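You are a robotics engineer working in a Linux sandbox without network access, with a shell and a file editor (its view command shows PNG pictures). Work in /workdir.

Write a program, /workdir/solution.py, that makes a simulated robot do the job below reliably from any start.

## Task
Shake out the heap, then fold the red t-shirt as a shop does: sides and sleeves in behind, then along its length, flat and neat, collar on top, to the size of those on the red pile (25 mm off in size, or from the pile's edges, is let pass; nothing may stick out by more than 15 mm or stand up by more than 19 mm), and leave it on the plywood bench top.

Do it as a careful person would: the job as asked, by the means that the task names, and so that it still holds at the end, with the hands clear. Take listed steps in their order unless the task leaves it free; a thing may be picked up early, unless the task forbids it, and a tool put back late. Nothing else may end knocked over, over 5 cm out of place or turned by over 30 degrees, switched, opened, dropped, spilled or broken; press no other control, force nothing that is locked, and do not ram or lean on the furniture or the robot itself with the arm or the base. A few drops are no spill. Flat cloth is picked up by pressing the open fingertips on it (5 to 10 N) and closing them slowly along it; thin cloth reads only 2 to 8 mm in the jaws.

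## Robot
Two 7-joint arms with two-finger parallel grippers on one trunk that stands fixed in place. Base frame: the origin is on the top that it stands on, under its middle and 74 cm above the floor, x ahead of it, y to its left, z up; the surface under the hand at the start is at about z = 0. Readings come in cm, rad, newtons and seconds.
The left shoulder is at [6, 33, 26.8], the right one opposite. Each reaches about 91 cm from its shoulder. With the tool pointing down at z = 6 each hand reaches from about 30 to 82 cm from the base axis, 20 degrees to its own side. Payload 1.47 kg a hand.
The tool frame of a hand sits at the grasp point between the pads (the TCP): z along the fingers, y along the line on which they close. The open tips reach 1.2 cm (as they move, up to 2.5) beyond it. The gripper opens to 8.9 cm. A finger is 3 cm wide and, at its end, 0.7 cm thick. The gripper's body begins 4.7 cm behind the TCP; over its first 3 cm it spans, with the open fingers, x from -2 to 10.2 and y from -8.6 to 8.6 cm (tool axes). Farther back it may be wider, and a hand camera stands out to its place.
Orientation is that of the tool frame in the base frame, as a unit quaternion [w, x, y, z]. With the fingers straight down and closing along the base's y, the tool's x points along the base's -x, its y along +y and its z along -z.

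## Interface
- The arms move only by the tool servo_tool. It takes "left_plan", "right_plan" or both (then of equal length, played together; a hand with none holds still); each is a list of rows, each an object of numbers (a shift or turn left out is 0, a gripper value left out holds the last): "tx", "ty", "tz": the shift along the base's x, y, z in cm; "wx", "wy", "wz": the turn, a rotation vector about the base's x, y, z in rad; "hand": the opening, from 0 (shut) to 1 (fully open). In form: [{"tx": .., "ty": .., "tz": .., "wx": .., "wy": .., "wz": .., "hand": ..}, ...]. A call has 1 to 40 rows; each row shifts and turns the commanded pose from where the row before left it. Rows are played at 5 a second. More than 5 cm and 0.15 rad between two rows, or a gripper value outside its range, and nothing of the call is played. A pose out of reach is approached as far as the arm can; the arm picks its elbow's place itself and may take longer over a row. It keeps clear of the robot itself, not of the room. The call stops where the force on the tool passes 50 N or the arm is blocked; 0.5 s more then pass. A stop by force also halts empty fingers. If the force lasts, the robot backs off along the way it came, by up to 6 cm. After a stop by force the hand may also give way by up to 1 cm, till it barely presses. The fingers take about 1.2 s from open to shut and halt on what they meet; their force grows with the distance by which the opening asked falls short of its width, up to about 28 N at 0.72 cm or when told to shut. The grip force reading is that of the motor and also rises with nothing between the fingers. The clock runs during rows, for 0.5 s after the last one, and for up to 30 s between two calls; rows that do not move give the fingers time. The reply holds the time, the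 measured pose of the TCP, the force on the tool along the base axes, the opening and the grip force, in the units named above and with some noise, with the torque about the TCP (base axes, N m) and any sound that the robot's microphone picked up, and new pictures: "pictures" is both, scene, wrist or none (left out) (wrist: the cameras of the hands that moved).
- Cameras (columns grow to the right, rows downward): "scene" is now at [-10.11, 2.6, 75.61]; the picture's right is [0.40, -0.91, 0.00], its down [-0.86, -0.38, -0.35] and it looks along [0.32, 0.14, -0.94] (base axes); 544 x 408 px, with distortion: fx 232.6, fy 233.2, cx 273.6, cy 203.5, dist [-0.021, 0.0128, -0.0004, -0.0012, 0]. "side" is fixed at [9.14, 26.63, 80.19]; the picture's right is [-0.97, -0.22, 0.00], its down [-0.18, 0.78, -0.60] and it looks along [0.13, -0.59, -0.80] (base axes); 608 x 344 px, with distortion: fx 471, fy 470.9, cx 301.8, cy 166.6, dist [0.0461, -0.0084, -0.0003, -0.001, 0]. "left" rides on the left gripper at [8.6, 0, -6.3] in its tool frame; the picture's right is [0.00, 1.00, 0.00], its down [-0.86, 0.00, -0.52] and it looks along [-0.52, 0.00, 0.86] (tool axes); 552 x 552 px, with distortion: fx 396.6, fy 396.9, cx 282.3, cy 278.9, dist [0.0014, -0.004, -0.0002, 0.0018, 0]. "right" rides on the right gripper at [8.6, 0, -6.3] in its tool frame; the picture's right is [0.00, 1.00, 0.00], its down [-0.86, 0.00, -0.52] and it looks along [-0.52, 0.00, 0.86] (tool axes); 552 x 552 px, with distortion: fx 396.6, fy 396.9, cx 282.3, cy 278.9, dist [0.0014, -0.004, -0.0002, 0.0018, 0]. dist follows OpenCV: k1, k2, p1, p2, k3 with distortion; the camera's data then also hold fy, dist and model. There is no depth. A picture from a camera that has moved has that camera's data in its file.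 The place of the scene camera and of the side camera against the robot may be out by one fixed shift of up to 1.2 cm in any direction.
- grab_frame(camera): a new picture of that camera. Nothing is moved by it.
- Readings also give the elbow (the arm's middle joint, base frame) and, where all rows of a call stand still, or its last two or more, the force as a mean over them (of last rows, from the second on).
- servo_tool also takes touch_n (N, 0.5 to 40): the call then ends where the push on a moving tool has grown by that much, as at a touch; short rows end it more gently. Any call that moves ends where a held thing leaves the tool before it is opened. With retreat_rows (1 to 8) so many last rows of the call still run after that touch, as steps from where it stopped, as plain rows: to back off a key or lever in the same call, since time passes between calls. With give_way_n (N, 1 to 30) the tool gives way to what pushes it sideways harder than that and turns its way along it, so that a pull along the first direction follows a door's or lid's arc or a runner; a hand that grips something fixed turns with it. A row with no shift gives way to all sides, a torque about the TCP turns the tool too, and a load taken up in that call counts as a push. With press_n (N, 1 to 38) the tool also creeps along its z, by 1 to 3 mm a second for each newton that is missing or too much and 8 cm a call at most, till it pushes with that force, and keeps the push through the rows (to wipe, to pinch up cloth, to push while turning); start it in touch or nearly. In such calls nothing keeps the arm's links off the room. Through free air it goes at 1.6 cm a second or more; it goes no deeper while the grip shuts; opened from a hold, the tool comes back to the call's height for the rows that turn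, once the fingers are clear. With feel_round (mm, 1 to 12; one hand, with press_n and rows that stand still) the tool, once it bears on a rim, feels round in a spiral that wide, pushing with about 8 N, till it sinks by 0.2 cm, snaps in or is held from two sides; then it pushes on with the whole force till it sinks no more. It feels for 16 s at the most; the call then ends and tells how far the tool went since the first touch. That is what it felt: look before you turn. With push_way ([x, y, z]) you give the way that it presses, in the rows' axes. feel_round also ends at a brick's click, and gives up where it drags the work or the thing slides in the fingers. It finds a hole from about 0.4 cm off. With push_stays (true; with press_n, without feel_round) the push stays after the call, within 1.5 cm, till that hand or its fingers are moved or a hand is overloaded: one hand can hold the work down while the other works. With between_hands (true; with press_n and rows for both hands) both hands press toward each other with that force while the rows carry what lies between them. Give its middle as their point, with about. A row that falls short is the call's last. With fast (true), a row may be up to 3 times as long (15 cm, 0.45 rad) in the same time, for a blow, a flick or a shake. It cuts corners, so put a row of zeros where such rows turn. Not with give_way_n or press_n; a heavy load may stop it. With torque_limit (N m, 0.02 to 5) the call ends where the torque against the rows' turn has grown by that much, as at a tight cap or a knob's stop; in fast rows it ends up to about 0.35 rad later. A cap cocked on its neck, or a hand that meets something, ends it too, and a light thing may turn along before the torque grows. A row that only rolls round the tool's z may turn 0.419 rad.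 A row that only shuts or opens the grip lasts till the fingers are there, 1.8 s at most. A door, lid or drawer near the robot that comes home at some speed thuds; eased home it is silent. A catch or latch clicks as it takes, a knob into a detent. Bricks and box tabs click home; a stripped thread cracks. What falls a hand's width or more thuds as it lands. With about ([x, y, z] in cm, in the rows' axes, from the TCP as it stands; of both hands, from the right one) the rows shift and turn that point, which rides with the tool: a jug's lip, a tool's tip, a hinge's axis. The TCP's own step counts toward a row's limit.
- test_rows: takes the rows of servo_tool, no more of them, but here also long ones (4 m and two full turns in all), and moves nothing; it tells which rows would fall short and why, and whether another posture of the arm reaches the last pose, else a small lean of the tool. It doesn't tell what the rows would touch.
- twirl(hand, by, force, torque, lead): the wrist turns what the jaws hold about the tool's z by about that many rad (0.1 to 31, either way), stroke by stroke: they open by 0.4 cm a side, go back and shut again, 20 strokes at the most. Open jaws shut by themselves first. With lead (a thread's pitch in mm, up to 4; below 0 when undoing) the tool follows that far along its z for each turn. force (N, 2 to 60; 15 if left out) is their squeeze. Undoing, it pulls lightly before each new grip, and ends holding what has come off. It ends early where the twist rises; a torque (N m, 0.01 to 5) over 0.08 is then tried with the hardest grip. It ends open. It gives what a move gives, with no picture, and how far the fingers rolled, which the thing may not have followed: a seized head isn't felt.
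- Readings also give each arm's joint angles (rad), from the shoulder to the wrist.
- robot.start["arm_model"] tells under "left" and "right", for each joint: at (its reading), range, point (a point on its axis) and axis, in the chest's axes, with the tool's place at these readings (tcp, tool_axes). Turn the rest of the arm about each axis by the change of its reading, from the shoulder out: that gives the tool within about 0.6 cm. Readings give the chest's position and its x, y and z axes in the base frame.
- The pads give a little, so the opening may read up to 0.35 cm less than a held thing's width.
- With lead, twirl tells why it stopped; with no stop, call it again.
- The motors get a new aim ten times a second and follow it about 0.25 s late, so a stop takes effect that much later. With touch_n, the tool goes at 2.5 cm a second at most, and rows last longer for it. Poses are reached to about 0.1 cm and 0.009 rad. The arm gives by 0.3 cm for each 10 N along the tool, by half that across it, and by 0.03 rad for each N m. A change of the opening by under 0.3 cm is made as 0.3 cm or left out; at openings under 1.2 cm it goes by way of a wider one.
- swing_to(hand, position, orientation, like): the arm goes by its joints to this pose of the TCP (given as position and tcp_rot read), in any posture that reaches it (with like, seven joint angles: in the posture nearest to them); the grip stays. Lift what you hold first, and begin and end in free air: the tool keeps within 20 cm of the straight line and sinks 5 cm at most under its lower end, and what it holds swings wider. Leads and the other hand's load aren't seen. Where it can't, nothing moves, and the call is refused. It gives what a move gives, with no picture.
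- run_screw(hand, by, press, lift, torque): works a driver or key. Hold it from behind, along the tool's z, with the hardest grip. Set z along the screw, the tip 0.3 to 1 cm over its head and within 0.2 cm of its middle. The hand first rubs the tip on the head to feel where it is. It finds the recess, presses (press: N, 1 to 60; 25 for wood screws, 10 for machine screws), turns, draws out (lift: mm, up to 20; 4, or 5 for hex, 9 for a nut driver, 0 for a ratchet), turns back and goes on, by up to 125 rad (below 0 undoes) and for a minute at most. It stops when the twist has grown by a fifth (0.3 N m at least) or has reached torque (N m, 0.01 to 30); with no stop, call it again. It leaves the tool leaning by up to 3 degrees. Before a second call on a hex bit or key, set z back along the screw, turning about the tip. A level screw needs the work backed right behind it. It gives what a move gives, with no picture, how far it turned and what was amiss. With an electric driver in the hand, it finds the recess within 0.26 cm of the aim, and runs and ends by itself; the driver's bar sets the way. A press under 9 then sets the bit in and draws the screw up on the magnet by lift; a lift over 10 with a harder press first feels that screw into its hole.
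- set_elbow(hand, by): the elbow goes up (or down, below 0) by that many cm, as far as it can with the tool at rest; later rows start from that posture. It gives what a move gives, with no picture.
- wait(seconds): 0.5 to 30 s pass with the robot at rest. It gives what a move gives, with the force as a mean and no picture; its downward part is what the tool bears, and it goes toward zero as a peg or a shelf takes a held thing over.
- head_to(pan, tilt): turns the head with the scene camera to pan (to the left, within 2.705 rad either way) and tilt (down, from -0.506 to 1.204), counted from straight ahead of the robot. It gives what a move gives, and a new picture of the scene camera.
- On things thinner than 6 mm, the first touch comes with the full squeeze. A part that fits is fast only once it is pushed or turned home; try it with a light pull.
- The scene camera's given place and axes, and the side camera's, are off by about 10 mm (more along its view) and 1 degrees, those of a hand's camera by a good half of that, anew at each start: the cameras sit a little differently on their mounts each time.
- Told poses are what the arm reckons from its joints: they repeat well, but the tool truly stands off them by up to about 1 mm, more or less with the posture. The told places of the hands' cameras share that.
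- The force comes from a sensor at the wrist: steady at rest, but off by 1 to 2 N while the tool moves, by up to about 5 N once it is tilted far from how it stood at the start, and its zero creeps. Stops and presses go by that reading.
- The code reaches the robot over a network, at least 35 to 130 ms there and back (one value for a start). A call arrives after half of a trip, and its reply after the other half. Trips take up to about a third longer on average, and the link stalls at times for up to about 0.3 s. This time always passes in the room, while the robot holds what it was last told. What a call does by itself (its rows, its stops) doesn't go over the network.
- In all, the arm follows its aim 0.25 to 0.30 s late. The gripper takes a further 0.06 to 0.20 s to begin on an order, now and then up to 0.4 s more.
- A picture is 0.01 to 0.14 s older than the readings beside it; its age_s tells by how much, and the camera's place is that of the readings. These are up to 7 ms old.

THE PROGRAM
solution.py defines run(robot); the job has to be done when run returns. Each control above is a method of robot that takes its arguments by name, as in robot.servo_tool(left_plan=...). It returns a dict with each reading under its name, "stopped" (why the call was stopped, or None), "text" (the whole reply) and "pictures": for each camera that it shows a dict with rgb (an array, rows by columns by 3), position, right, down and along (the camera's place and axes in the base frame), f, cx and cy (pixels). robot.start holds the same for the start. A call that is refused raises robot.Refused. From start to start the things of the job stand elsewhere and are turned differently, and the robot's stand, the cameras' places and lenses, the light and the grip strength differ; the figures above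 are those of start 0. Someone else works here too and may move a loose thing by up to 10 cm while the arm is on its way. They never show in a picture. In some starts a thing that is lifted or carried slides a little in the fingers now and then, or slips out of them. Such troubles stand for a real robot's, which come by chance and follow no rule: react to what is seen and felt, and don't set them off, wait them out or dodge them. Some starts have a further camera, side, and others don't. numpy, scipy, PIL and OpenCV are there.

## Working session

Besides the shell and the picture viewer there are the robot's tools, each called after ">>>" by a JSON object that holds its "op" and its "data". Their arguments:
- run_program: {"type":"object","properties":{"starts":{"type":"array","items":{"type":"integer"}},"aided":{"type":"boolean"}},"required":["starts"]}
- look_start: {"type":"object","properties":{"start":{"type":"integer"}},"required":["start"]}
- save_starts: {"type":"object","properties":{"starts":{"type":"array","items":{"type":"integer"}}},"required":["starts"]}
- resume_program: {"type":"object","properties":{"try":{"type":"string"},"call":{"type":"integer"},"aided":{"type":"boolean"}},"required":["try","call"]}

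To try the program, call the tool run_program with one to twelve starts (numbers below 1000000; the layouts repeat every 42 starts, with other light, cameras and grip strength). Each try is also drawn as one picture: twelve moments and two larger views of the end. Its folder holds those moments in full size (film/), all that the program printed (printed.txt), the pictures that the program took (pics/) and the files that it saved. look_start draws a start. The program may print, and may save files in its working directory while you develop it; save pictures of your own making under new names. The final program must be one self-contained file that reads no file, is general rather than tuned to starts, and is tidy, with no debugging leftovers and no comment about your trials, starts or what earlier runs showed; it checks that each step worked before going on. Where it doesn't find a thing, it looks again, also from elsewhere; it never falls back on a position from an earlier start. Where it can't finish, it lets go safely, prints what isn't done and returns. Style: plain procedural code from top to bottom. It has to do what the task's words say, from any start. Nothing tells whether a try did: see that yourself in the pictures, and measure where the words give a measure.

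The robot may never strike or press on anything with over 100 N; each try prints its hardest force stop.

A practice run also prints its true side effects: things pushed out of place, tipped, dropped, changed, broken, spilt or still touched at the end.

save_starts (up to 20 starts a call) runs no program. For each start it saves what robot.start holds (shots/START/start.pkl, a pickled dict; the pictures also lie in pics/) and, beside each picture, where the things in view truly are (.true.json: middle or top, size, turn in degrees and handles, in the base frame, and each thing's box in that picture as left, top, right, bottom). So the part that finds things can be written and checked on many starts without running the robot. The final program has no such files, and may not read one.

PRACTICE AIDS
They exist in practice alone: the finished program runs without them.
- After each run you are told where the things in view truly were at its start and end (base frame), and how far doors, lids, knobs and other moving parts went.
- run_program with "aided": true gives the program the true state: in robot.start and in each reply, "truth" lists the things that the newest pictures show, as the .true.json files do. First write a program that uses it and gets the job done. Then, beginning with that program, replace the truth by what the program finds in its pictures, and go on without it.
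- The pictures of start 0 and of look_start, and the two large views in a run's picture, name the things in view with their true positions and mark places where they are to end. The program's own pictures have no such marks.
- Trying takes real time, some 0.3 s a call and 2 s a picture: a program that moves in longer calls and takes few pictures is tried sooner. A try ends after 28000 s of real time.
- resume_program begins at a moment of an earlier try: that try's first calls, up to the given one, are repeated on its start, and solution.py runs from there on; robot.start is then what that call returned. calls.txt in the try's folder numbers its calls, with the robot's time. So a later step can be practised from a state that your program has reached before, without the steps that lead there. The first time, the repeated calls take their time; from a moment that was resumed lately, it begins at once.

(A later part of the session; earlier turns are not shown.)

```bash
cd /workdir; ls dev dev/p; wc -l dev/p/*; cat dev/mk.sh dev/mm.sh dev/res.sh; cat dev/p/0_head* dev/p/1_arms*
```

```text
dev:
base.py
brief.py
col.py
corners.py
cuts.py
devhead.py
e1.py
e2.py
e3.py
ed.py
f1.py
f2.py
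f3.py
f4.py
fit.py
fitnull.py
gaps.py
hang.py
hmap.py
k1.py
kin.py
lg.py
lib0.py
lib1.py
looks.py
mk.sh
mm.sh
mock.py
mock0.py
mont.py
neck.py
neck2.py
old2_4_cloth.py
old_4_cloth.py
p
p_015
p_016
p_018
p_024
patch_full.py
patch_survey.py
pinches.py
replay.py
res.sh
rough.py
rs.sh
scenes0.png
scenes16.png
scenes32.png
seq.py
sol_012.py
spreads.py
summ.py
t.png
t1.py
t_a.png
tops.py
x_full.py
x_pinch.py
x_survey.py

dev/p:
0_head.py
1_arms.py
2_eyes.py
3_survey.py
4_shirt.py
5_cloth.py
6_main.py
   52 dev/p/0_head.py
  279 dev/p/1_arms.py
  123 dev/p/2_eyes.py
  199 dev/p/3_survey.py
  215 dev/p/4_shirt.py
  369 dev/p/5_cloth.py
   72 dev/p/6_main.py
 1309 total
#!/bin/bash
# dev/mk.sh tail.py  -> solution.py with the dev logging
cd /workdir; cat dev/p/0_head.py dev/devhead.py dev/p/[1-8]_*.py "$@" > solution.py
#!/bin/bash
cd /workdir; for s in "$@"; do echo "== $s"; timeout 200 python3 dev/mock.py $s /workdir/dev/patch_full.py 2>&1 | tail -3; grep -E '!!|WARN|MISHAP' /tmp/mock/log.txt | sed "s/'//g" | cut -c1-170| head -${N:-14}; grep '^#' /tmp/mock/log.txt | tail -1; done
#!/bin/bash
# dev/res.sh RUN_startS CALL_FOR_ROOM 'python body' : builds a resume program
cd /workdir; python3 - "$@" <<'PY'
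import sys,pickle,base64,re,textwrap
run,n,body=sys.argv[1],int(sys.argv[2]),sys.argv[3]
with open(f'/workdir/runs/{run}/calls.pkl','rb') as f:
    while True:
        r=pickle.load(f)
        if r['n']>=n and r['ROOM']: break
s=open('/workdir/dev/x_full.py').read()
s=s+f'''def run(robot):
    import base64
    robot = Logged(robot)
    NOW.update(robot.start)
    ROOM.update(_pickle.loads(base64.b64decode({base64.b64encode(pickle.dumps(r['ROOM']))!r})))
    DEV['pics'] = 'none'
'''+textwrap.indent(body,'    ')+'\n'
open('/tmp/x_res.py','w').write(s)
PY
dev/mk.sh /tmp/x_res.py; python3 -m py_compile solution.py
"""Shake out the red t-shirt and fold it to the size of the shirts on the red pile.

Lengths are in cm, places in the base frame.
"""
from itertools import product

import cv2
import numpy as np
from scipy.spatial.transform import Rotation

HANDS = ("left", "right")
SIDE = {"left": 1, "right": -1}
OTHER = {"left": "right", "right": "left"}
UP = np.array([0.0, 0.0, 1.0])
FULL_OPENING = 8.88
LENGTH = 68.7    # of the t-shirt
NEAREST = 22.0   # how close to the trunk the hands can hold it up
TAPER = 2.0      # how much narrower the hem's half is folded, so that it stays hidden
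PATIENCE = 900   # seconds after which the work is not begun anew

NOW = {}    # the robot's latest readings
ROOM = {}   # what is known of the bench and the things on it


class Mishap(Exception):
    """A step did not work; the text says how."""


def unit(v):
    return v / (np.linalg.norm(v, axis=-1, keepdims=True) + 1e-9)


def dot(a, b):
    return (a * b).sum(-1)


def over(v):
    return np.maximum(v, 0.0)


def angle(a, b):
    return np.degrees(np.arccos(np.clip(dot(unit(np.asarray(a, float)), unit(np.asarray(b, float))), -1, 1)))


def between(value, limits, margin):
    """The value nearest to the given one that keeps a margin from both limits, or else their middle."""
    return float(np.clip(value, min(limits[0] + margin, np.mean(limits)), max(limits[1] - margin, np.mean(limits))))


def at_height(p, z):
    return np.array([p[0], p[1], z], float)


# ---------------------------------------------------------------- choosing poses

def tool_axes(yaw, tilt, roll):
    """The fingers lean by tilt toward the heading yaw; at roll 0 the camera is on that side."""
    angles = np.stack(np.broadcast_arrays(yaw, 180.0 - tilt, roll + 180.0), -1).reshape(-1, 3)
    return Rotation.from_euler("ZYZ", angles, degrees=True).as_matrix()


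AXES = np.concatenate([tool_axes(np.arange(0, 360, 10), 0, 0),
                       tool_axes(*np.meshgrid(np.arange(0, 360, 15), np.r_[20, 13:105:13], np.arange(0, 360, 30)))])
CAMERA_SIDE, JAW_LINE, FINGERS = AXES[:, :, 0], AXES[:, :, 1], AXES[:, :, 2]
HAND_BALLS = np.array([[0, 0, -24.6], [0, 0, -18], [0, 0, -12], [-6, 0, -11], [10, 0, -8], [0, 4, -6], [0, -4, -6], [0, 0, -0.5]])
BALL_RADII = np.array([7.0, 7.5, 9.5, 7.5, 6.5, 6.0, 5.5, 5.0, 5.0, 3.0, 3.5, 3.0, 3.0, 1.5])


def shoulder_of(hand):
    return np.array([6.0, 33.0 * SIDE[hand], 26.8])


def arm_balls(hand, elbow, wrist, p, R):
    """The middles of balls that cover an arm, from the shoulder to the fingers."""
    upper = [shoulder_of(hand) + t * (elbow - shoulder_of(hand)) for t in (0.3, 0.65, 1)]
    lower = [elbow + t * (wrist - elbow) for t in (0.35, 0.7, 1)]
    return np.concatenate([np.stack(upper + lower, -2), p[..., None, :] + HAND_BALLS @ np.swapaxes(R, -1, -2)], -2)


def into_walls(balls):
    radii = BALL_RADII[:, None]
    return (over(ROOM["low"] + radii - balls) + over(balls + radii - ROOM["high"])).max((-1, -2))


def into_things(balls):
    return sum(over(BALL_RADII - np.linalg.norm(over(low - balls) + over(balls - high), axis=-1))[..., 3:].max(-1)
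               for low, high in ROOM["boxes"].values())


def into_each_other(balls, others):
    squares = dot(balls, balls)[..., None] - 2 * balls @ np.swapaxes(others, -1, -2) + dot(others, others)[..., None, :]
    gaps = np.sqrt(over(squares)) - BALL_RADII[:, None] - BALL_RADII
    return over(2.0 - gaps.min((-1, -2)))


def posture(hand, p, R):
    """For tool poses, with the elbow up: the arm's balls, the span from shoulder to wrist and the joint angles."""
    upper_arm, forearm = 29.77, 35.12
    along = R[..., 2]
    reach = p - 24.65 * along - shoulder_of(hand)
    fore, offset = unit(p - shoulder_of(hand)) - 0.5 * UP, 0.0
    for _ in range(8):
        offset = unit(offset + 2.0 * unit(fore - dot(fore, along)[..., None] * along))
        wrist = reach - 7.6 * offset
        span = np.linalg.norm(wrist, axis=-1)
        out = unit(wrist * [1, 1, 0])
        s = np.clip(span, 8.0, upper_arm + forearm - 0.04)
        rise = np.arcsin(wrist[..., 2] / span) + np.arccos((upper_arm ** 2 + s * s - forearm ** 2) / (2 * upper_arm * s))
        pitch = rise - np.arccos((s * s - upper_arm ** 2 - forearm ** 2) / (2 * upper_arm * forearm)) - 0.2225
        fore = np.cos(pitch)[..., None] * out + np.sin(pitch)[..., None] * UP
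    elbow = upper_arm * (np.cos(rise)[..., None] * out + np.sin(rise)[..., None] * UP)
    hinge, across = np.cross(along, offset), np.cross(out, UP)
    sense = -SIDE[hand]
    joints = np.stack([sense * np.arctan2(out[..., 1], out[..., 0]), 1.3935 - rise, 0 * rise, rise - pitch + 0.1775,
                       sense * np.arctan2(dot(np.cross(across, hinge), fore), dot(across, hinge)),
                       np.arccos(np.clip(dot(fore, along), -1, 1)),
                       sense * np.arctan2(dot(np.cross(offset, R[..., 0]), along), dot(offset, R[..., 0]))], -1)
    return arm_balls(hand, shoulder_of(hand) + elbow, shoulder_of(hand) + wrist, p, R), span, joints


def strain(hand, p, R):
    """How far tool poses go beyond the arm's easy range or into the room and its things; with their balls and joint angles."""
    balls, span, joints = posture(hand, p, R)
    cost = into_walls(balls) + into_things(balls) + 0.1 * over(span - 57.0) + 2 * over(span - 62.5) + over(21.0 - span)
    cost += 0.3 * over(-3.0 - balls[..., 2, 0]) + 0.2 * over(24.0 - np.linalg.norm((balls[..., 5, :] - shoulder_of(hand))[..., :2], axis=-1))
    cost += 10 * (over(abs(joints[..., [0, 4, 6]]) - [2.2, 2.0, 2.5]).sum(-1) + over(abs(joints[..., 5] - 1.45) - 0.9))
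    return cost, balls, joints


def options_at(hand, point, dislike, offset, count):
    """The best poses that bring the tool's point offset to point. dislike rates each of AXES, in degrees."""
    allowed = dislike < dislike.min() + 90
    R = AXES[allowed]
    p = np.asarray(point, float) - R @ np.asarray(offset, float)
    cost, balls, joints = strain(hand, p, R)
    cost = dislike[allowed] + 25 * cost + 3 * abs(joints[:, 6])
    best = np.argsort(cost)[:count]
    return {"p": p[best], "R": R[best], "cost": cost[best], "balls": balls[best], "joints": joints[best]}


def easiest_way(hand, stations, others, effort):
    """Which of the options to take at each station, for little strain and little joint travel, clear of the other arm."""
    before, total, links = posture(hand, *pose(hand))[2][None], np.zeros(1), []
    before[0, 6] = NOW[hand + "_joint angles"][6]
    for station, other in zip(stations, others):
        joints = station["joints"]
        costs = total + effort * (dot(joints, joints)[:, None] - 2 * joints @ before.T + dot(before, before))
        links.append(costs.argmin(1))
        before, total = joints, costs.min(1) + station["cost"] + (0 if other is None else 25 * into_each_other(station["balls"], other))
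    picks = [total.argmin()]
    for link in links[:0:-1]:
        picks.insert(0, link[picks[0]])
    return picks


def choose_poses(ways, dislikes, offset=(0, 0, 0), effort=3.0):
    """Legs that lead a point of each tool through the points of its way. dislikes holds, by hand, a rating for each point."""
    stations = {hand: [options_at(hand, *at, offset, 300) for at in zip(ways[hand], dislikes[hand])] for hand in ways}
    count = len(next(iter(ways.values())))
    balls = {hand: [None if hand in ways else posture(hand, *pose(hand))[0]] * count for hand in HANDS}
    legs = [{} for _ in range(count)]
    for hand in (list(ways) * 2)[:2 * len(ways) - 1]:
        for k, pick in enumerate(easiest_way(hand, stations[hand], balls[OTHER[hand]], effort)):
            legs[k][hand], balls[hand][k] = (stations[hand][k]["p"][pick], stations[hand][k]["R"][pick]), stations[hand][k]["balls"][pick]
    return legs


def choose_pose(hand, point, dislike, offset=(0, 0, 0)):
    station = options_at(hand, point, dislike, offset, 100)
    pick = easiest_way(hand, [station], [None], 3.0)[0]
    return station["p"][pick], station["R"][pick]


def off_line(directions, line):
    return 90 - abs(90 - angle(directions, line))


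def easy_pose(hand, point):
    """A pose with the fingers as far down as is easy and the camera on the side away from the shoulder."""
    out = unit((np.asarray(point) - shoulder_of(hand)) * [1, 1, 0])
    return choose_pose(hand, point, 0.5 * angle(FINGERS, -UP) + off_line(JAW_LINE, np.cross(out, UP)))


def rest_pose(hand):
    return easy_pose(hand, (43.0, 31.0 * SIDE[hand], 34.0))


# ---------------------------------------------------------------- moving

DETOURS = np.array([[0, 0, 0], [6, 0, 0], [13, 0, 0], [-7, 0, 0], [0, 0, 10], [4, 10, 0], [4, -10, 0]], float)


def call(robot, control, **arguments):
    try:
        NOW.update(getattr(robot, control)(**arguments))
    except robot.Refused as refusal:
        raise Mishap(f"{control} was refused: {refusal}")


def pose(hand):
    w, x, y, z = NOW[hand + "_tcp_rot"]
    return np.array(NOW[hand + "_position"], float), Rotation.from_quat([x, y, z, w]).as_matrix()


def shifted(hand, by):
    p, R = pose(hand)
    return p + by, R


def holds(hand):
    return 0.1 < NOW[hand + "_grip_width"] < 2.5 and NOW[hand + "_grasp_force"] > 0.8


def turn_about(axis, angles):
    K = np.cross(np.eye(3), axis)
    return np.eye(3) + np.sin(angles)[..., None, None] * K + (1 - np.cos(angles))[..., None, None] * (K @ K)


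def chain(hand, joints):
    """For rows of joint angles: the tool's pose, and a point on each joint's axis and that axis."""
    model = ROOM["arms"][hand]
    R, t = np.eye(3), np.zeros((len(joints), 3)) + NOW["chest position"]
    points, axes = [], []
    for point, axis, change in zip(np.array(model["point"]), unit(np.array(model["axis"])), (joints - model["at"]).T):
        points.append(t + R @ point)
        R = R @ turn_about(axis, change)
        axes.append(R @ axis)
        t = points[-1] - R @ point
    return t + R @ np.array(model["tcp"]), R @ np.transpose(model["tool_axes"]), np.stack(points, 1), np.stack(axes, 1)


def rehearse(hand, joints, p, R):
    """Follow paths as the arm's servo does. Gives, along each, the joint angles, the balls and the shortfall."""
    joints = np.tile(joints, (len(p), 1))
    low, high = np.transpose(ROOM["arms"][hand]["range"])
    trace = []
    for k in range(p.shape[1]):
        for _ in range(2):
            tcp, axes_now, points, axes = chain(hand, joints)
            error = np.c_[p[:, k] - tcp, 15 * np.cross(axes_now, R[:, k], axis=1).sum(-1)]
            J = np.concatenate([np.cross(axes, tcp[:, None] - points), 30 * axes], -1)
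            step = J @ np.linalg.solve(J.swapaxes(1, 2) @ J + np.eye(6), error[..., None])
            joints = np.clip(joints + np.clip(step[..., 0], -0.4, 0.4), low + 0.1, high - 0.03)
        trace.append((joints, arm_balls(hand, points[:, 3], points[:, 5], p[:, k], R[:, k]), np.linalg.norm(error, axis=1)))
    return [np.stack(item, 1) for item in zip(*trace)]


def route(start, goal, detour, long_way, n):
    """n + 1 poses from start to goal, bent aside by detour, the tool rolling the short or the long way round."""
    t = np.linspace(0, 1, n + 1)
    p = start[0] + np.outer(t, goal[0] - start[0]) + np.outer(4 * t * (1 - t), detour)
    fingers = start[1][:, 2], goal[1][:, 2]
    leaning = turn_about(unit(np.cross(*fingers)), t * np.radians(angle(*fingers))) @ start[1]
    rest = leaning[-1].T @ goal[1]
    roll = np.arctan2(rest[1, 0], rest[0, 0])
    return p, leaning @ turn_about(UP, t * (roll - long_way * np.copysign(2 * np.pi, roll)))


def row_count(way, step):
    p, R = way
    turn = np.sqrt(((R[1:] - R[:-1]) ** 2).sum((1, 2)) / 2).max() * (len(p) - 1)
    return int(np.ceil(max(np.linalg.norm(np.diff(p, axis=0), axis=1).max() * (len(p) - 1) / step, turn / 0.33, 0.01) - 1e-6))


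def plan_leg(at, joints, leg):
    """The rows of one leg for both hands. at and joints, the state before it, are brought up to date."""
    goal = {hand: leg.get(hand, at[hand]) for hand in HANDS}
    ways, traces, costs = {}, {}, {}
    for hand in HANDS:
        free = hand in leg and "step" not in leg
        rolls = (0, 1) if dot(at[hand][1][:, 0], goal[hand][1][:, 0]) < 0.5 else (0,)
        ways[hand] = [(detour, long_way) for detour in DETOURS[:None if free else 1] for long_way in rolls]
    n = 1 + max(row_count(route(at[hand], goal[hand], *ways[hand][-1], 12), 7.0) for hand in HANDS)
    for hand in HANDS:
        p, R = map(np.array, zip(*[route(at[hand], goal[hand], *way, n) for way in ways[hand]]))
        traces[hand] = _, balls, short = rehearse(hand, joints[hand], p[:, 1:], R[:, 1:])
        trouble = 3 * into_walls(balls) + into_things(balls) + over(short - 1.0) + 0.3 * over(-6.0 - balls[..., 2, 0])
        costs[hand] = trouble.sum(1) + [0.06 * np.linalg.norm(detour) + long_way for detour, long_way in ways[hand]]
    clash = into_each_other(traces["left"][1][:, None], traces["right"][1][None]).sum(-1)
    total = costs["left"][:, None] + costs["right"] + clash
    best = dict(zip(HANDS, np.unravel_index(total.argmin(), total.shape)))
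    n = max([leg.get("rows", 1)] + [row_count(route(at[hand], goal[hand], *ways[hand][best[hand]], 12), leg.get("step", 9.0)) for hand in HANDS])
    rows = {}
    for hand in HANDS:
        depth = into_walls(traces[hand][1][best[hand]])
        log_plan(hand, depth, traces[hand][2][best[hand]], traces[hand][1][best[hand]], clash[best['left'], best['right']], ways[hand][best[hand]])  # DEV
        if depth.max() > max(3.0, depth[0] + 0.5):
            raise Mishap(f"the {hand} arm has no room")
        p, R = route(at[hand], goal[hand], *ways[hand][best[hand]], n)
        steps = np.c_[np.diff(p, axis=0), Rotation.from_matrix(R[1:] @ R[:-1].swapaxes(1, 2)).as_rotvec()]
        rows[hand] = [dict(zip(("tx", "ty", "tz", "wx", "wy", "wz"), step)) for step in steps.tolist()]
        if hand in leg.get("open", {}):
            rows[hand][0]["hand"] = float(leg["open"][hand] / FULL_OPENING)
        at[hand], joints[hand] = goal[hand], traces[hand][0][best[hand], -1]
    return rows


def swing(robot, hand, p, R):
    """Swing an arm to a pose, into the posture with the elbow up and the wrist unwound."""
    x, y, z, w = Rotation.from_matrix(R).as_quat().tolist()
    call(robot, "swing_to", hand=hand, position=p.tolist(), orientation=[w, x, y, z], like=posture(hand, p, R)[2].tolist())


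def move(robot, *legs, pictures="none", **options):
    """Play legs one after the other and return the new pictures.

    A leg holds a pose under each moving hand's name. It may hold "open" (the opening, by hand), "rows" (their least
    number) and "step" (cm a row; such a leg is kept straight).
    """
    for hand in HANDS:
        if abs(NOW[hand + "_joint angles"][2]) > 1.5 and pose(hand)[0][2] > 20 and not holds(hand):
            swing(robot, hand, *pose(hand))
        sag = posture(hand, *pose(hand))[0][2] - NOW[hand + "_elbow"]
        if np.linalg.norm(sag) > 11.0 and sag[2] > 1.5:
            call(robot, "set_elbow", hand=hand, by=float(sag[2]))
    at = {hand: pose(hand) for hand in HANDS}
    joints = {hand: np.array(NOW[hand + "_joint angles"]) for hand in HANDS}
    plans = {hand: [] for hand in HANDS if any(hand in leg or hand in leg.get("open", {}) for leg in legs)}
    for leg in legs:
        rows = plan_leg(at, joints, leg)
        for hand in plans:
            plans[hand] += rows[hand]
    count = max(map(len, plans.values()))
    for first in range(0, count, 40):
        part = {hand + "_plan": rows[first:first + 40] for hand, rows in plans.items()}
        fast = any(np.linalg.norm([row["tx"], row["ty"], row["tz"]]) > 4.99
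                   or np.linalg.norm([row["wx"], row["wy"], row["wz"]]) > 0.149 for rows in part.values() for row in rows)
        call(robot, "servo_tool", **part, **options, fast=fast, pictures=pictures if first + 40 >= count else "none")
        if NOW["stopped"] and not ("touch_n" in options and "as much as was asked" in NOW["stopped"]):
            raise Mishap("a move " + NOW["stopped"].split(";")[0])
    return {name: dict(picture, name=name, readings=dict(NOW, pictures=None)) for name, picture in NOW["pictures"].items()}
```

```bash
cd /workdir; cat dev/p/2_eyes* dev/p/3_survey*
```

```text
# ---------------------------------------------------------------- seeing

LENS = np.array([8.6, 0.0, -6.3])             # a hand camera's place in its tool frame
GAZE = AXES @ np.array([-0.33, 0.0, 0.94])    # the middle of what it sees ahead of the fingers


def view_pose(hand, eye, target):
    return choose_pose(hand, eye, 2 * angle(GAZE, np.subtract(target, eye)), LENS)


def camera_axes(picture):
    return np.array([picture["right"], picture["down"], picture["along"]], float)


def camera_matrix(picture):
    return np.array([[picture["f"], 0, picture["cx"]], [0, picture.get("fy", picture["f"]), picture["cy"]], [0, 0, 1.0]])


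def project(picture, points):
    seen = (np.asarray(points, float) - picture["position"]) @ camera_axes(picture).T
    x, y = (np.clip(seen[..., k] / np.maximum(seen[..., 2], 1e-3), -2, 2) for k in (0, 1))
    k1, k2, p1, p2, k3 = picture.get("dist", np.zeros(5))
    r2 = x * x + y * y
    gain = 1 + r2 * (k1 + r2 * (k2 + r2 * k3))
    bent = np.stack([x * gain + 2 * p1 * x * y + p2 * (r2 + 2 * x * x), y * gain + p1 * (r2 + 2 * y * y) + 2 * p2 * x * y], -1)
    K = camera_matrix(picture)
    return bent * [K[0, 0], K[1, 1]] + K[:2, 2]


def rays(picture, pixels):
    flat = cv2.undistortPoints(np.asarray(pixels, float).reshape(-1, 1, 2), camera_matrix(picture),
                               np.asarray(picture.get("dist", np.zeros(5)), float)).reshape(-1, 2)
    return unit(np.c_[flat, np.ones(len(flat))] @ camera_axes(picture))


def behind_robot(picture):
    """The pixels of a picture that the robot covers."""
    if "covered" in picture:
        return picture["covered"]
    covered = np.zeros(picture["rgb"].shape[:2], np.uint8)
    readings = picture["readings"]
    balls = [((4.0 - 0.15 * z, 0.0, z), 4.5) for z in range(0, 60, 4)]
    for hand in HANDS:
        p, R, points, _ = chain(hand, np.array([readings[hand + "_joint angles"]]))
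        arm = list(zip(arm_balls(hand, points[:, 3], points[:, 5], p, R)[0], np.minimum(BALL_RADII, 7.0) + 0.5))
        balls += [(at_height(shoulder_of(hand), z), 7.0) for z in range(2, 28, 5)] + (arm[:5] if hand == picture["name"] else arm)
    for middle, radius in balls:
        seen = camera_axes(picture) @ (np.asarray(middle) - picture["position"])
        if seen[2] > max(radius, 0.55 * np.linalg.norm(seen)):
            size = picture["f"] * radius / seen[2] * np.sqrt(np.linalg.norm(seen) / seen[2])
            cv2.circle(covered, project(picture, middle).astype(int).tolist(), int(size), 1, -1)
    if picture["name"] in HANDS:
        half = readings[picture["name"] + "_grip_width"] / 22
        side = np.array([[half + 0.10, 0.10], [half + 0.20, 0.45], [half + 0.38, 0.75]])
        outline = np.r_[side, side[::-1] * [-1, 1]] * picture["f"] + [picture["cx"], picture["cy"]]
        cv2.fillPoly(covered, [outline.astype(np.int32)], 1)
    picture["covered"] = covered > 0
    return picture["covered"]


def log_colours(picture):
    if "colours" not in picture:
        picture["colours"] = np.log(cv2.GaussianBlur(picture["rgb"].astype(np.float32), (0, 0), 0.8) + 4)
    return picture["colours"]


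def cleaned(mask, size=3):
    return cv2.morphologyEx(mask.astype(np.uint8), cv2.MORPH_OPEN, cv2.getStructuringElement(cv2.MORPH_ELLIPSE, (size, size)))


def red(picture):
    return cv2.morphologyEx(cleaned(log_colours(picture) @ [1, -1.55, 0.55] > 0.4), cv2.MORPH_CLOSE, np.ones((3, 3), np.uint8))


def warmth(picture):
    return cv2.blur(log_colours(picture) @ [1, -1.25, 0.25], (3, 3))


def grey(picture):
    return cleaned(warmth(picture) < ROOM["wood"][picture["name"]] - 0.075, 5)


def brightness(picture):
    return log_colours(picture) @ [0.6, 0.3, 0.1]


def grid(xs, ys, z):
    return np.stack(np.broadcast_arrays(np.asarray(xs, float)[:, None], np.asarray(ys, float), z), -1)


def sample(picture, values, points):
    """A picture's values at a grid of points in the room; NaN where a point is not in view."""
    uv = project(picture, points).astype(np.float32)
    values = np.where(behind_robot(picture), np.nan, values).astype(np.float32)
    return cv2.remap(values, uv[..., 0], uv[..., 1], cv2.INTER_LINEAR, borderValue=np.nan)


def merged(pictures, quality, points):
    """The mean of a quality, such as red, over the pictures that show each point."""
    layers = np.array([sample(picture, quality(picture), points) for picture in pictures])
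    count = np.isfinite(layers).sum(0)
    return np.where(count > 0, np.nansum(layers, 0) / np.maximum(count, 1), np.nan)


def blobs(mask, least):
    """The connected parts of a mask that have at least so many cells, the largest first."""
    count, labels, stats, _ = cv2.connectedComponentsWithStats(mask.astype(np.uint8), connectivity=4)
    return [labels == k for k in 1 + np.argsort(-stats[1:, 4]) if stats[k, 4] >= least]


def rectangle(points):
    """The smallest rectangle round level points: its middle, long axis, length, width and corners."""
    box = cv2.boxPoints(cv2.minAreaRect(np.asarray(points)[:, :2].astype(np.float32))).astype(float)
    long, short = sorted((box[1] - box[0], box[2] - box[1]), key=np.linalg.norm, reverse=True)
    return {"middle": at_height(box.mean(0), 0), "axis": at_height(unit(long), 0), "length": np.linalg.norm(long),
            "width": np.linalg.norm(short), "corners": box}


def set_box(name, points, top, margin=0.0):
    """Note something that the arms have to keep clear of."""
    ROOM["boxes"][name] = at_height(points.min(0) - margin, -10.0), at_height(points.max(0) + margin, top)


# ---------------------------------------------------------------- the bench and the things on it

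def look_round(robot, height):
    """Pictures of the whole bench from the hands' cameras."""
    pictures = []
    for eye, target in (((50, 24), (34, 8)), ((48, 32), (24, 55)), ((50, 33), (52, 72)), ((52, 26), (68, 16))):
        leg = {hand: view_pose(hand, (eye[0], eye[1] * SIDE[hand], height), (target[0], target[1] * SIDE[hand], 0)) for hand in HANDS}
        pictures += move(robot, dict(leg, open=dict.fromkeys(HANDS, 0.0), rows=6), pictures="wrist").values()
    return pictures


def open_ahead(pictures, far):
    """Whether two pictures agree on a floor beyond the bench's far edge; if not, a wall is taken to stand there."""
    floor = grid(np.arange(far + 25, far + 90), np.arange(-40, 40), -74.0)
    layers = [sample(picture, brightness(picture), floor) for picture in pictures]
    layers = [cv2.GaussianBlur(layer, (7, 7), 1.5) for layer in layers]
    layers = [layer - cv2.blur(layer, (11, 1)) for layer in layers]
    both = np.isfinite(layers[0] + layers[1])
    log('  floor', both.sum(), np.corrcoef(layers[0][both], layers[1][both])[0, 1].round(2), layers[0][both].std().round(4))  # DEV
    return both.sum() > 500 and np.corrcoef(layers[0][both], layers[1][both])[0, 1] > 0.5


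def find_things(pictures):
    """Note the bench's edges, and return roughly where the heap, the pile and the basket (or None) are."""
    ROOM["wood"] = {picture["name"]: np.percentile(warmth(picture)[:320][red(picture)[:320] == 0], 65) for picture in pictures[:2]}
    points = grid(np.arange(-10, 90, 0.5), np.arange(-110, 110, 0.5), 0.0)
    x, y = points[..., 0], points[..., 1]
    greys, reds = merged(pictures, grey, points), merged(pictures, red, points)
    top = blobs(cleaned((greys < 0.3) | (np.isnan(greys) & (x < 25) & (abs(y) < 48)), 7), 4000)
    if not top:
        raise Mishap("the bench was not seen")
    far = np.percentile(np.where(top[0], x, 0).max(0)[abs(y[0]) < 40], 60)
    spans = [np.percentile(y[top[0] & (abs(x - strip) < 4)], [0.5, 99.5]) for strip in (4.0, far - 6)]
    ends = np.array([max(spans[0][0], spans[1][0]), min(spans[0][1], spans[1][1])])
    ROOM.update(far=far, ends=ends, open_ahead=open_ahead(pictures[-2:], far))
    ROOM["low"][1], ROOM["high"][1] = ends
    ROOM["low"][0], ROOM["high"][0] = (-20.0, far + 40) if ROOM["open_ahead"] else (-32.0, far - 0.5)
    on_bench = (x < far - 1.5) & (y > ends[0] + 1) & (y < ends[1] - 1)
    cloths = [points[blob] for blob in blobs(cleaned((reds > 0.5) & on_bench, 7), 800)[:2]]
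    if len(cloths) < 2:
        raise Mishap("the heap and the pile were not both seen")
    heap, pile = sorted(cloths, key=len)
    baskets = blobs(cleaned((greys > 0.6) & on_bench & (x > 10), 21), 800)
    DEV['maps'] = greys, reds  # DEV
    return heap, pile, points[baskets[0]] if baskets else None


def top_of(pictures, quality, near, heights):
    """The rectangle of a thing's top, at the one of the heights where the pictures agree best on its outline."""
    xs, ys = near[0] + np.arange(-30, 30, 0.3), near[1] + np.arange(-26, 26, 0.3)
    masks = []
    for picture in pictures:
        rows, columns = np.indices(picture["rgb"].shape[:2])[:, ::4, ::4]
        ray = rays(picture, np.stack([columns, rows], -1))
        foot = picture["position"] - ray * picture["position"][2] / np.minimum(ray[:, 2:], -0.01)
        inside = (foot[:, 0] < ROOM["far"] - 1) & (abs(foot[:, 1] - ROOM["ends"].mean()) < np.ptp(ROOM["ends"]) / 2 - 1)
        inside = cv2.resize(inside.reshape(rows.shape).astype(np.uint8), picture["rgb"].shape[1::-1], interpolation=cv2.INTER_NEAREST)
        masks.append(np.where(inside | (quality is red), quality(picture), np.nan))
    layers = [np.array([sample(picture, mask, grid(xs, ys, z)) for picture, mask in zip(pictures, masks)]) for z in heights]
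    best = int(np.argmin([np.nanmean(abs(layer[0] - layer[-1])) for layer in layers]))
    parts = blobs(cleaned((layers[best] > 0.5).any(0) & ~(layers[best] < 0.5).any(0), 11), 3000)
    if not parts:
        raise Mishap("a thing on the bench was not seen from close by")
    points = grid(xs, ys, heights[best])
    part = min(parts, key=lambda part: np.linalg.norm(points[part].mean(0)[:2] - near[:2]))
    return dict(rectangle(points[part]), top=heights[best])


def look_closely(robot, near, level=0.0, height=55.0):
    """Two pictures of a place on the bench from above."""
    hand = "left" if near[1] > 0 else "right"
    outward = unit((near - shoulder_of(hand)) * [1, 1, 0])
    eye = at_height(near + outward * max(6.0, 44.0 - np.linalg.norm((near - shoulder_of(hand))[:2])), height)
    p, R = view_pose(hand, eye, at_height(near, level + 5.0))
    aside = 6.0 * np.cross(UP, outward)
    first = move(robot, {hand: (p + aside, R), OTHER[hand]: rest_pose(OTHER[hand]), "open": {hand: 0.0}}, pictures="wrist")
    return [first[hand], move(robot, {hand: (p - aside, R), "rows": 4}, pictures="wrist")[hand]]


def survey(robot, height):
    """Find the bench, the heap, the pile and the basket, and measure the last two."""
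    heap, pile, basket = find_things(look_round(robot, height))
    log('  bench', ROOM['far'], ROOM['ends'], ROOM['open_ahead'], 'heap', heap.mean(0), len(heap), 'pile', pile.mean(0), len(pile), 'basket', None if basket is None else basket.mean(0))  # DEV
    pile_side = int(pile[:, 1].mean() > heap[:, 1].mean())
    beyond = ROOM["ends"][1 - pile_side] + np.array([4.0, 60.0]) * (1 - 2 * pile_side)
    set_box("beyond", np.c_[[-20.0, 90.0], beyond], 6.0)
    set_box("further", np.c_[[-20.0, 90.0], beyond + 10 * (1 - 2 * pile_side)], 45.0)
    ROOM["high" if pile_side == 0 else "low"][1] = beyond[1]
    set_box("shirt", heap, 15.0, 1.0)
    ROOM["shirt"] = flat(heap)
    ROOM["pile"] = top_of(look_closely(robot, pile.mean(0)), red, pile.mean(0), np.arange(1.0, 10.0, 0.4))
    set_box("pile", ROOM["pile"]["corners"], ROOM["pile"]["top"] + 3.0, 1.0)
    ROOM["basket"] = None if basket is None else top_of(look_closely(robot, basket.mean(0)), grey, basket.mean(0), np.arange(4.0, 14.0, 0.4))
    log('  pile', {k: np.round(v, 1).tolist() for k, v in ROOM['pile'].items() if k != 'corners'}, '\n  basket', {k: np.round(v, 2).tolist() for k, v in (ROOM['basket'] or {}).items() if k != 'corners'}, '\n ', [(t['centre'], t['yaw']) for t in (truth('folded'), truth('washing')) if t])  # DEV


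def plan_work():
    """Choose where the shirt is spread, the hand on the collar's side, and between which limits the last fold is to end.

    The folded shirt ends where its hem lay, next to the pile and clear of the basket's place.
    """
    basket, (low, high) = ROOM["basket"], ROOM["boxes"]["pile"]
    side = np.sign(ROOM["ends"].sum() - low[1] - high[1])
    first, last = (high[1] + 3, ROOM["ends"][1] - 2) if side > 0 else (low[1] - 3, ROOM["ends"][0] + 2)
    size = ROOM["pile"]["length"] + 1.8, ROOM["pile"]["width"] + 0.5
    clear = side * (side * basket["corners"][:, 1]).min() if basket else last
    ROOM.update(free=sorted([first, last]), size=size, collar=HANDS[int(side < 0)],
                middle=between(0.0, sorted([first + 3 * side, last]), LENGTH / 2 + 1),
                last=np.array([first + side, clear - side * (size[0] + 2.5)])[::int(side)],
                lay_end=ROOM["far"] - 3.5 if ROOM["open_ahead"] else min(ROOM["far"] - 9.0, 63.0))
    log('  work', {k: np.round(ROOM[k], 1).tolist() for k in ('free', 'size', 'middle', 'lay_end', 'last')})  # DEV


# ---------------------------------------------------------------- making room

def find_basket(robot, near):
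    """Where the basket stands now, close to near, the middle of its foot."""
    basket, pictures = ROOM["basket"], look_closely(robot, near, near[2])
    size = np.round(np.array([basket["width"], basket["length"]]) / 0.3).astype(int)
    finds = []
    for height, turn in product([0.0] if near[2] < 2 else near[2] - np.array([0.0, 1.3, 2.6]), np.radians(np.arange(-24, 25, 3))):
        R = turn_about(UP, turn) @ np.array([basket["axis"], np.cross(UP, basket["axis"]), UP]).T
        points = at_height(near, height) + grid(np.arange(-30, 30, 0.3), np.arange(-27, 27, 0.3), basket["top"]) @ R.T
        layer = np.nan_to_num(merged(pictures, grey, points) - 0.6)
        sums = [cv2.boxFilter(layer, -1, (size + more).tolist(), normalize=False, borderType=cv2.BORDER_CONSTANT) for more in (-10, 0, 10)]
        score = (2 * sums[1] - sums[0] - sums[2]) / (10 * size.sum())
        finds.append((score.max(), points.reshape(-1, 3)[score.argmax()] - basket["top"] * UP, R[:, 0]))
    score, foot, axis = max(finds, key=lambda find: find[0])
    log('  basket at', round(score, 2), foot, np.degrees(np.arctan2(axis[1], axis[0])).round(), (truth('washing') or {}).get('centre'))  # DEV
    if score < 0.35:
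        raise Mishap("the basket was not seen")
    return foot, axis


def basket_way(foot, goal):
    """Where the basket's foot goes on a way round the front of the bench, a little above what lies beneath."""
    half = np.ptp(ROOM["basket"]["corners"], axis=0) / 2
    front = max(ROOM["far"] - half[0] - 4.0, foot[0], goal[0])
    corners = np.array([foot[:2], [front, foot[1]], [front, goal[1]], goal[:2]])
    along = np.r_[0, np.cumsum(np.linalg.norm(np.diff(corners, axis=0), axis=1))]
    steps = np.linspace(0, along[-1], int(along[-1] / 6.0) + 2)
    way = np.c_[np.interp(steps, along, corners[:, 0]), np.interp(steps, along, corners[:, 1]), np.full(len(steps), 2.5)]
    for name in ("pile", "shirt"):
        low, high = ROOM["boxes"][name]
        above = ((way[:, :2] + half > low[:2]) & (way[:, :2] - half < high[:2])).all(1)
        for step in steps[above]:
            way[:, 2] = np.maximum(way[:, 2], high[2] + 2.0 - 0.7 * over(abs(steps - step) - 7.0))
    return way


def carry_basket(robot, foot, axis, goal):
    """Take the basket by its rim and set the middle of its foot on goal. Gives where the foot came to rest."""
    basket = ROOM["basket"]
    way = np.r_[[foot], basket_way(foot, goal), [goal + 2.5 * UP]]
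    choices = []
    for hand, side, turn in np.ndindex(2, 2, 2):
        hand, rim, jaws = HANDS[hand], (1 - 2 * side) * np.cross(UP, axis), (1 - 2 * turn) * np.cross(UP, axis)
        R = np.array([np.cross(UP, jaws), jaws, -UP]).T
        places = way + rim * (basket["width"] / 2 - 0.6) + (basket["top"] - 1.8) * UP
        cost, _, joints = strain(hand, places, np.broadcast_to(R, (len(way), 3, 3)))
        choices.append((cost.max() + 0.2 * abs(joints[:, 6]).max(), hand, places, R))
    cost, hand, places, R = min(choices, key=lambda choice: choice[0])
    log('  basket choices', [round(float(c[0]), 1) for c in choices], 'heights', way[:, 2])  # DEV
    aside = easy_pose(OTHER[hand], (40.0, -34.0 * SIDE[hand], 62.0))
    move(robot, {hand: (places[0] + 18 * UP, R), OTHER[hand]: aside, "open": {hand: 5.0}})
    move(robot, {hand: (places[0] + 6 * UP, R), "step": 4.0})
    move(robot, {hand: (places[0], R), "step": 0.5}, touch_n=8.0)
    if NOW["stopped"] or not (move(robot, {"open": {hand: 0.0}}) or holds(hand)):
        raise Mishap("the basket's rim was missed")
    move(robot, *[{hand: (p, R), "step": 8.0} for p in places[1:-1]], {hand: (places[-1], R), "step": 3.0})
    move(robot, {hand: shifted(hand, -5.0 * UP), "step": 0.5}, touch_n=7.0)
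    foot = foot + pose(hand)[0] - places[0]
    log('  set down at', foot)  # DEV
    move(robot, {"open": {hand: 5.0}, "rows": 3}, {hand: shifted(hand, 16 * UP), "step": 6.0})
    return foot


def move_basket(robot, goal):
    """Bring the basket to goal. Its home is where it was last found standing before it was carried off."""
    basket = ROOM["basket"]
    for _ in range(5):
        try:
            basket["foot"], axis = find_basket(robot, basket["foot"])
            if np.linalg.norm((basket["foot"] - goal)[:2]) < 3.0:
                return
            if goal is not basket["home"] and np.linalg.norm((basket["foot"] - basket["home"])[:2]) < 12.0:
                basket["home"] = basket["foot"]
            basket["foot"] = carry_basket(robot, basket["foot"], axis, goal)
        except Mishap as mishap:
            print("Trying again:", mishap)
            log('MISHAP', mishap)  # DEV
            hand = min(HANDS, key=lambda hand: tips(hand)[2])
            if holds(hand):
                move(robot, {hand: shifted(hand, -12.0 * UP), "step": 0.5}, touch_n=7.0)
            if tips(hand)[2] < 25 and np.linalg.norm((tips(hand) - basket["foot"])[:2]) > 22:
                basket["foot"] = at_height(tips(hand), 0.0)
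            move(robot, *release())
    raise Mishap("the basket could not be moved")
```

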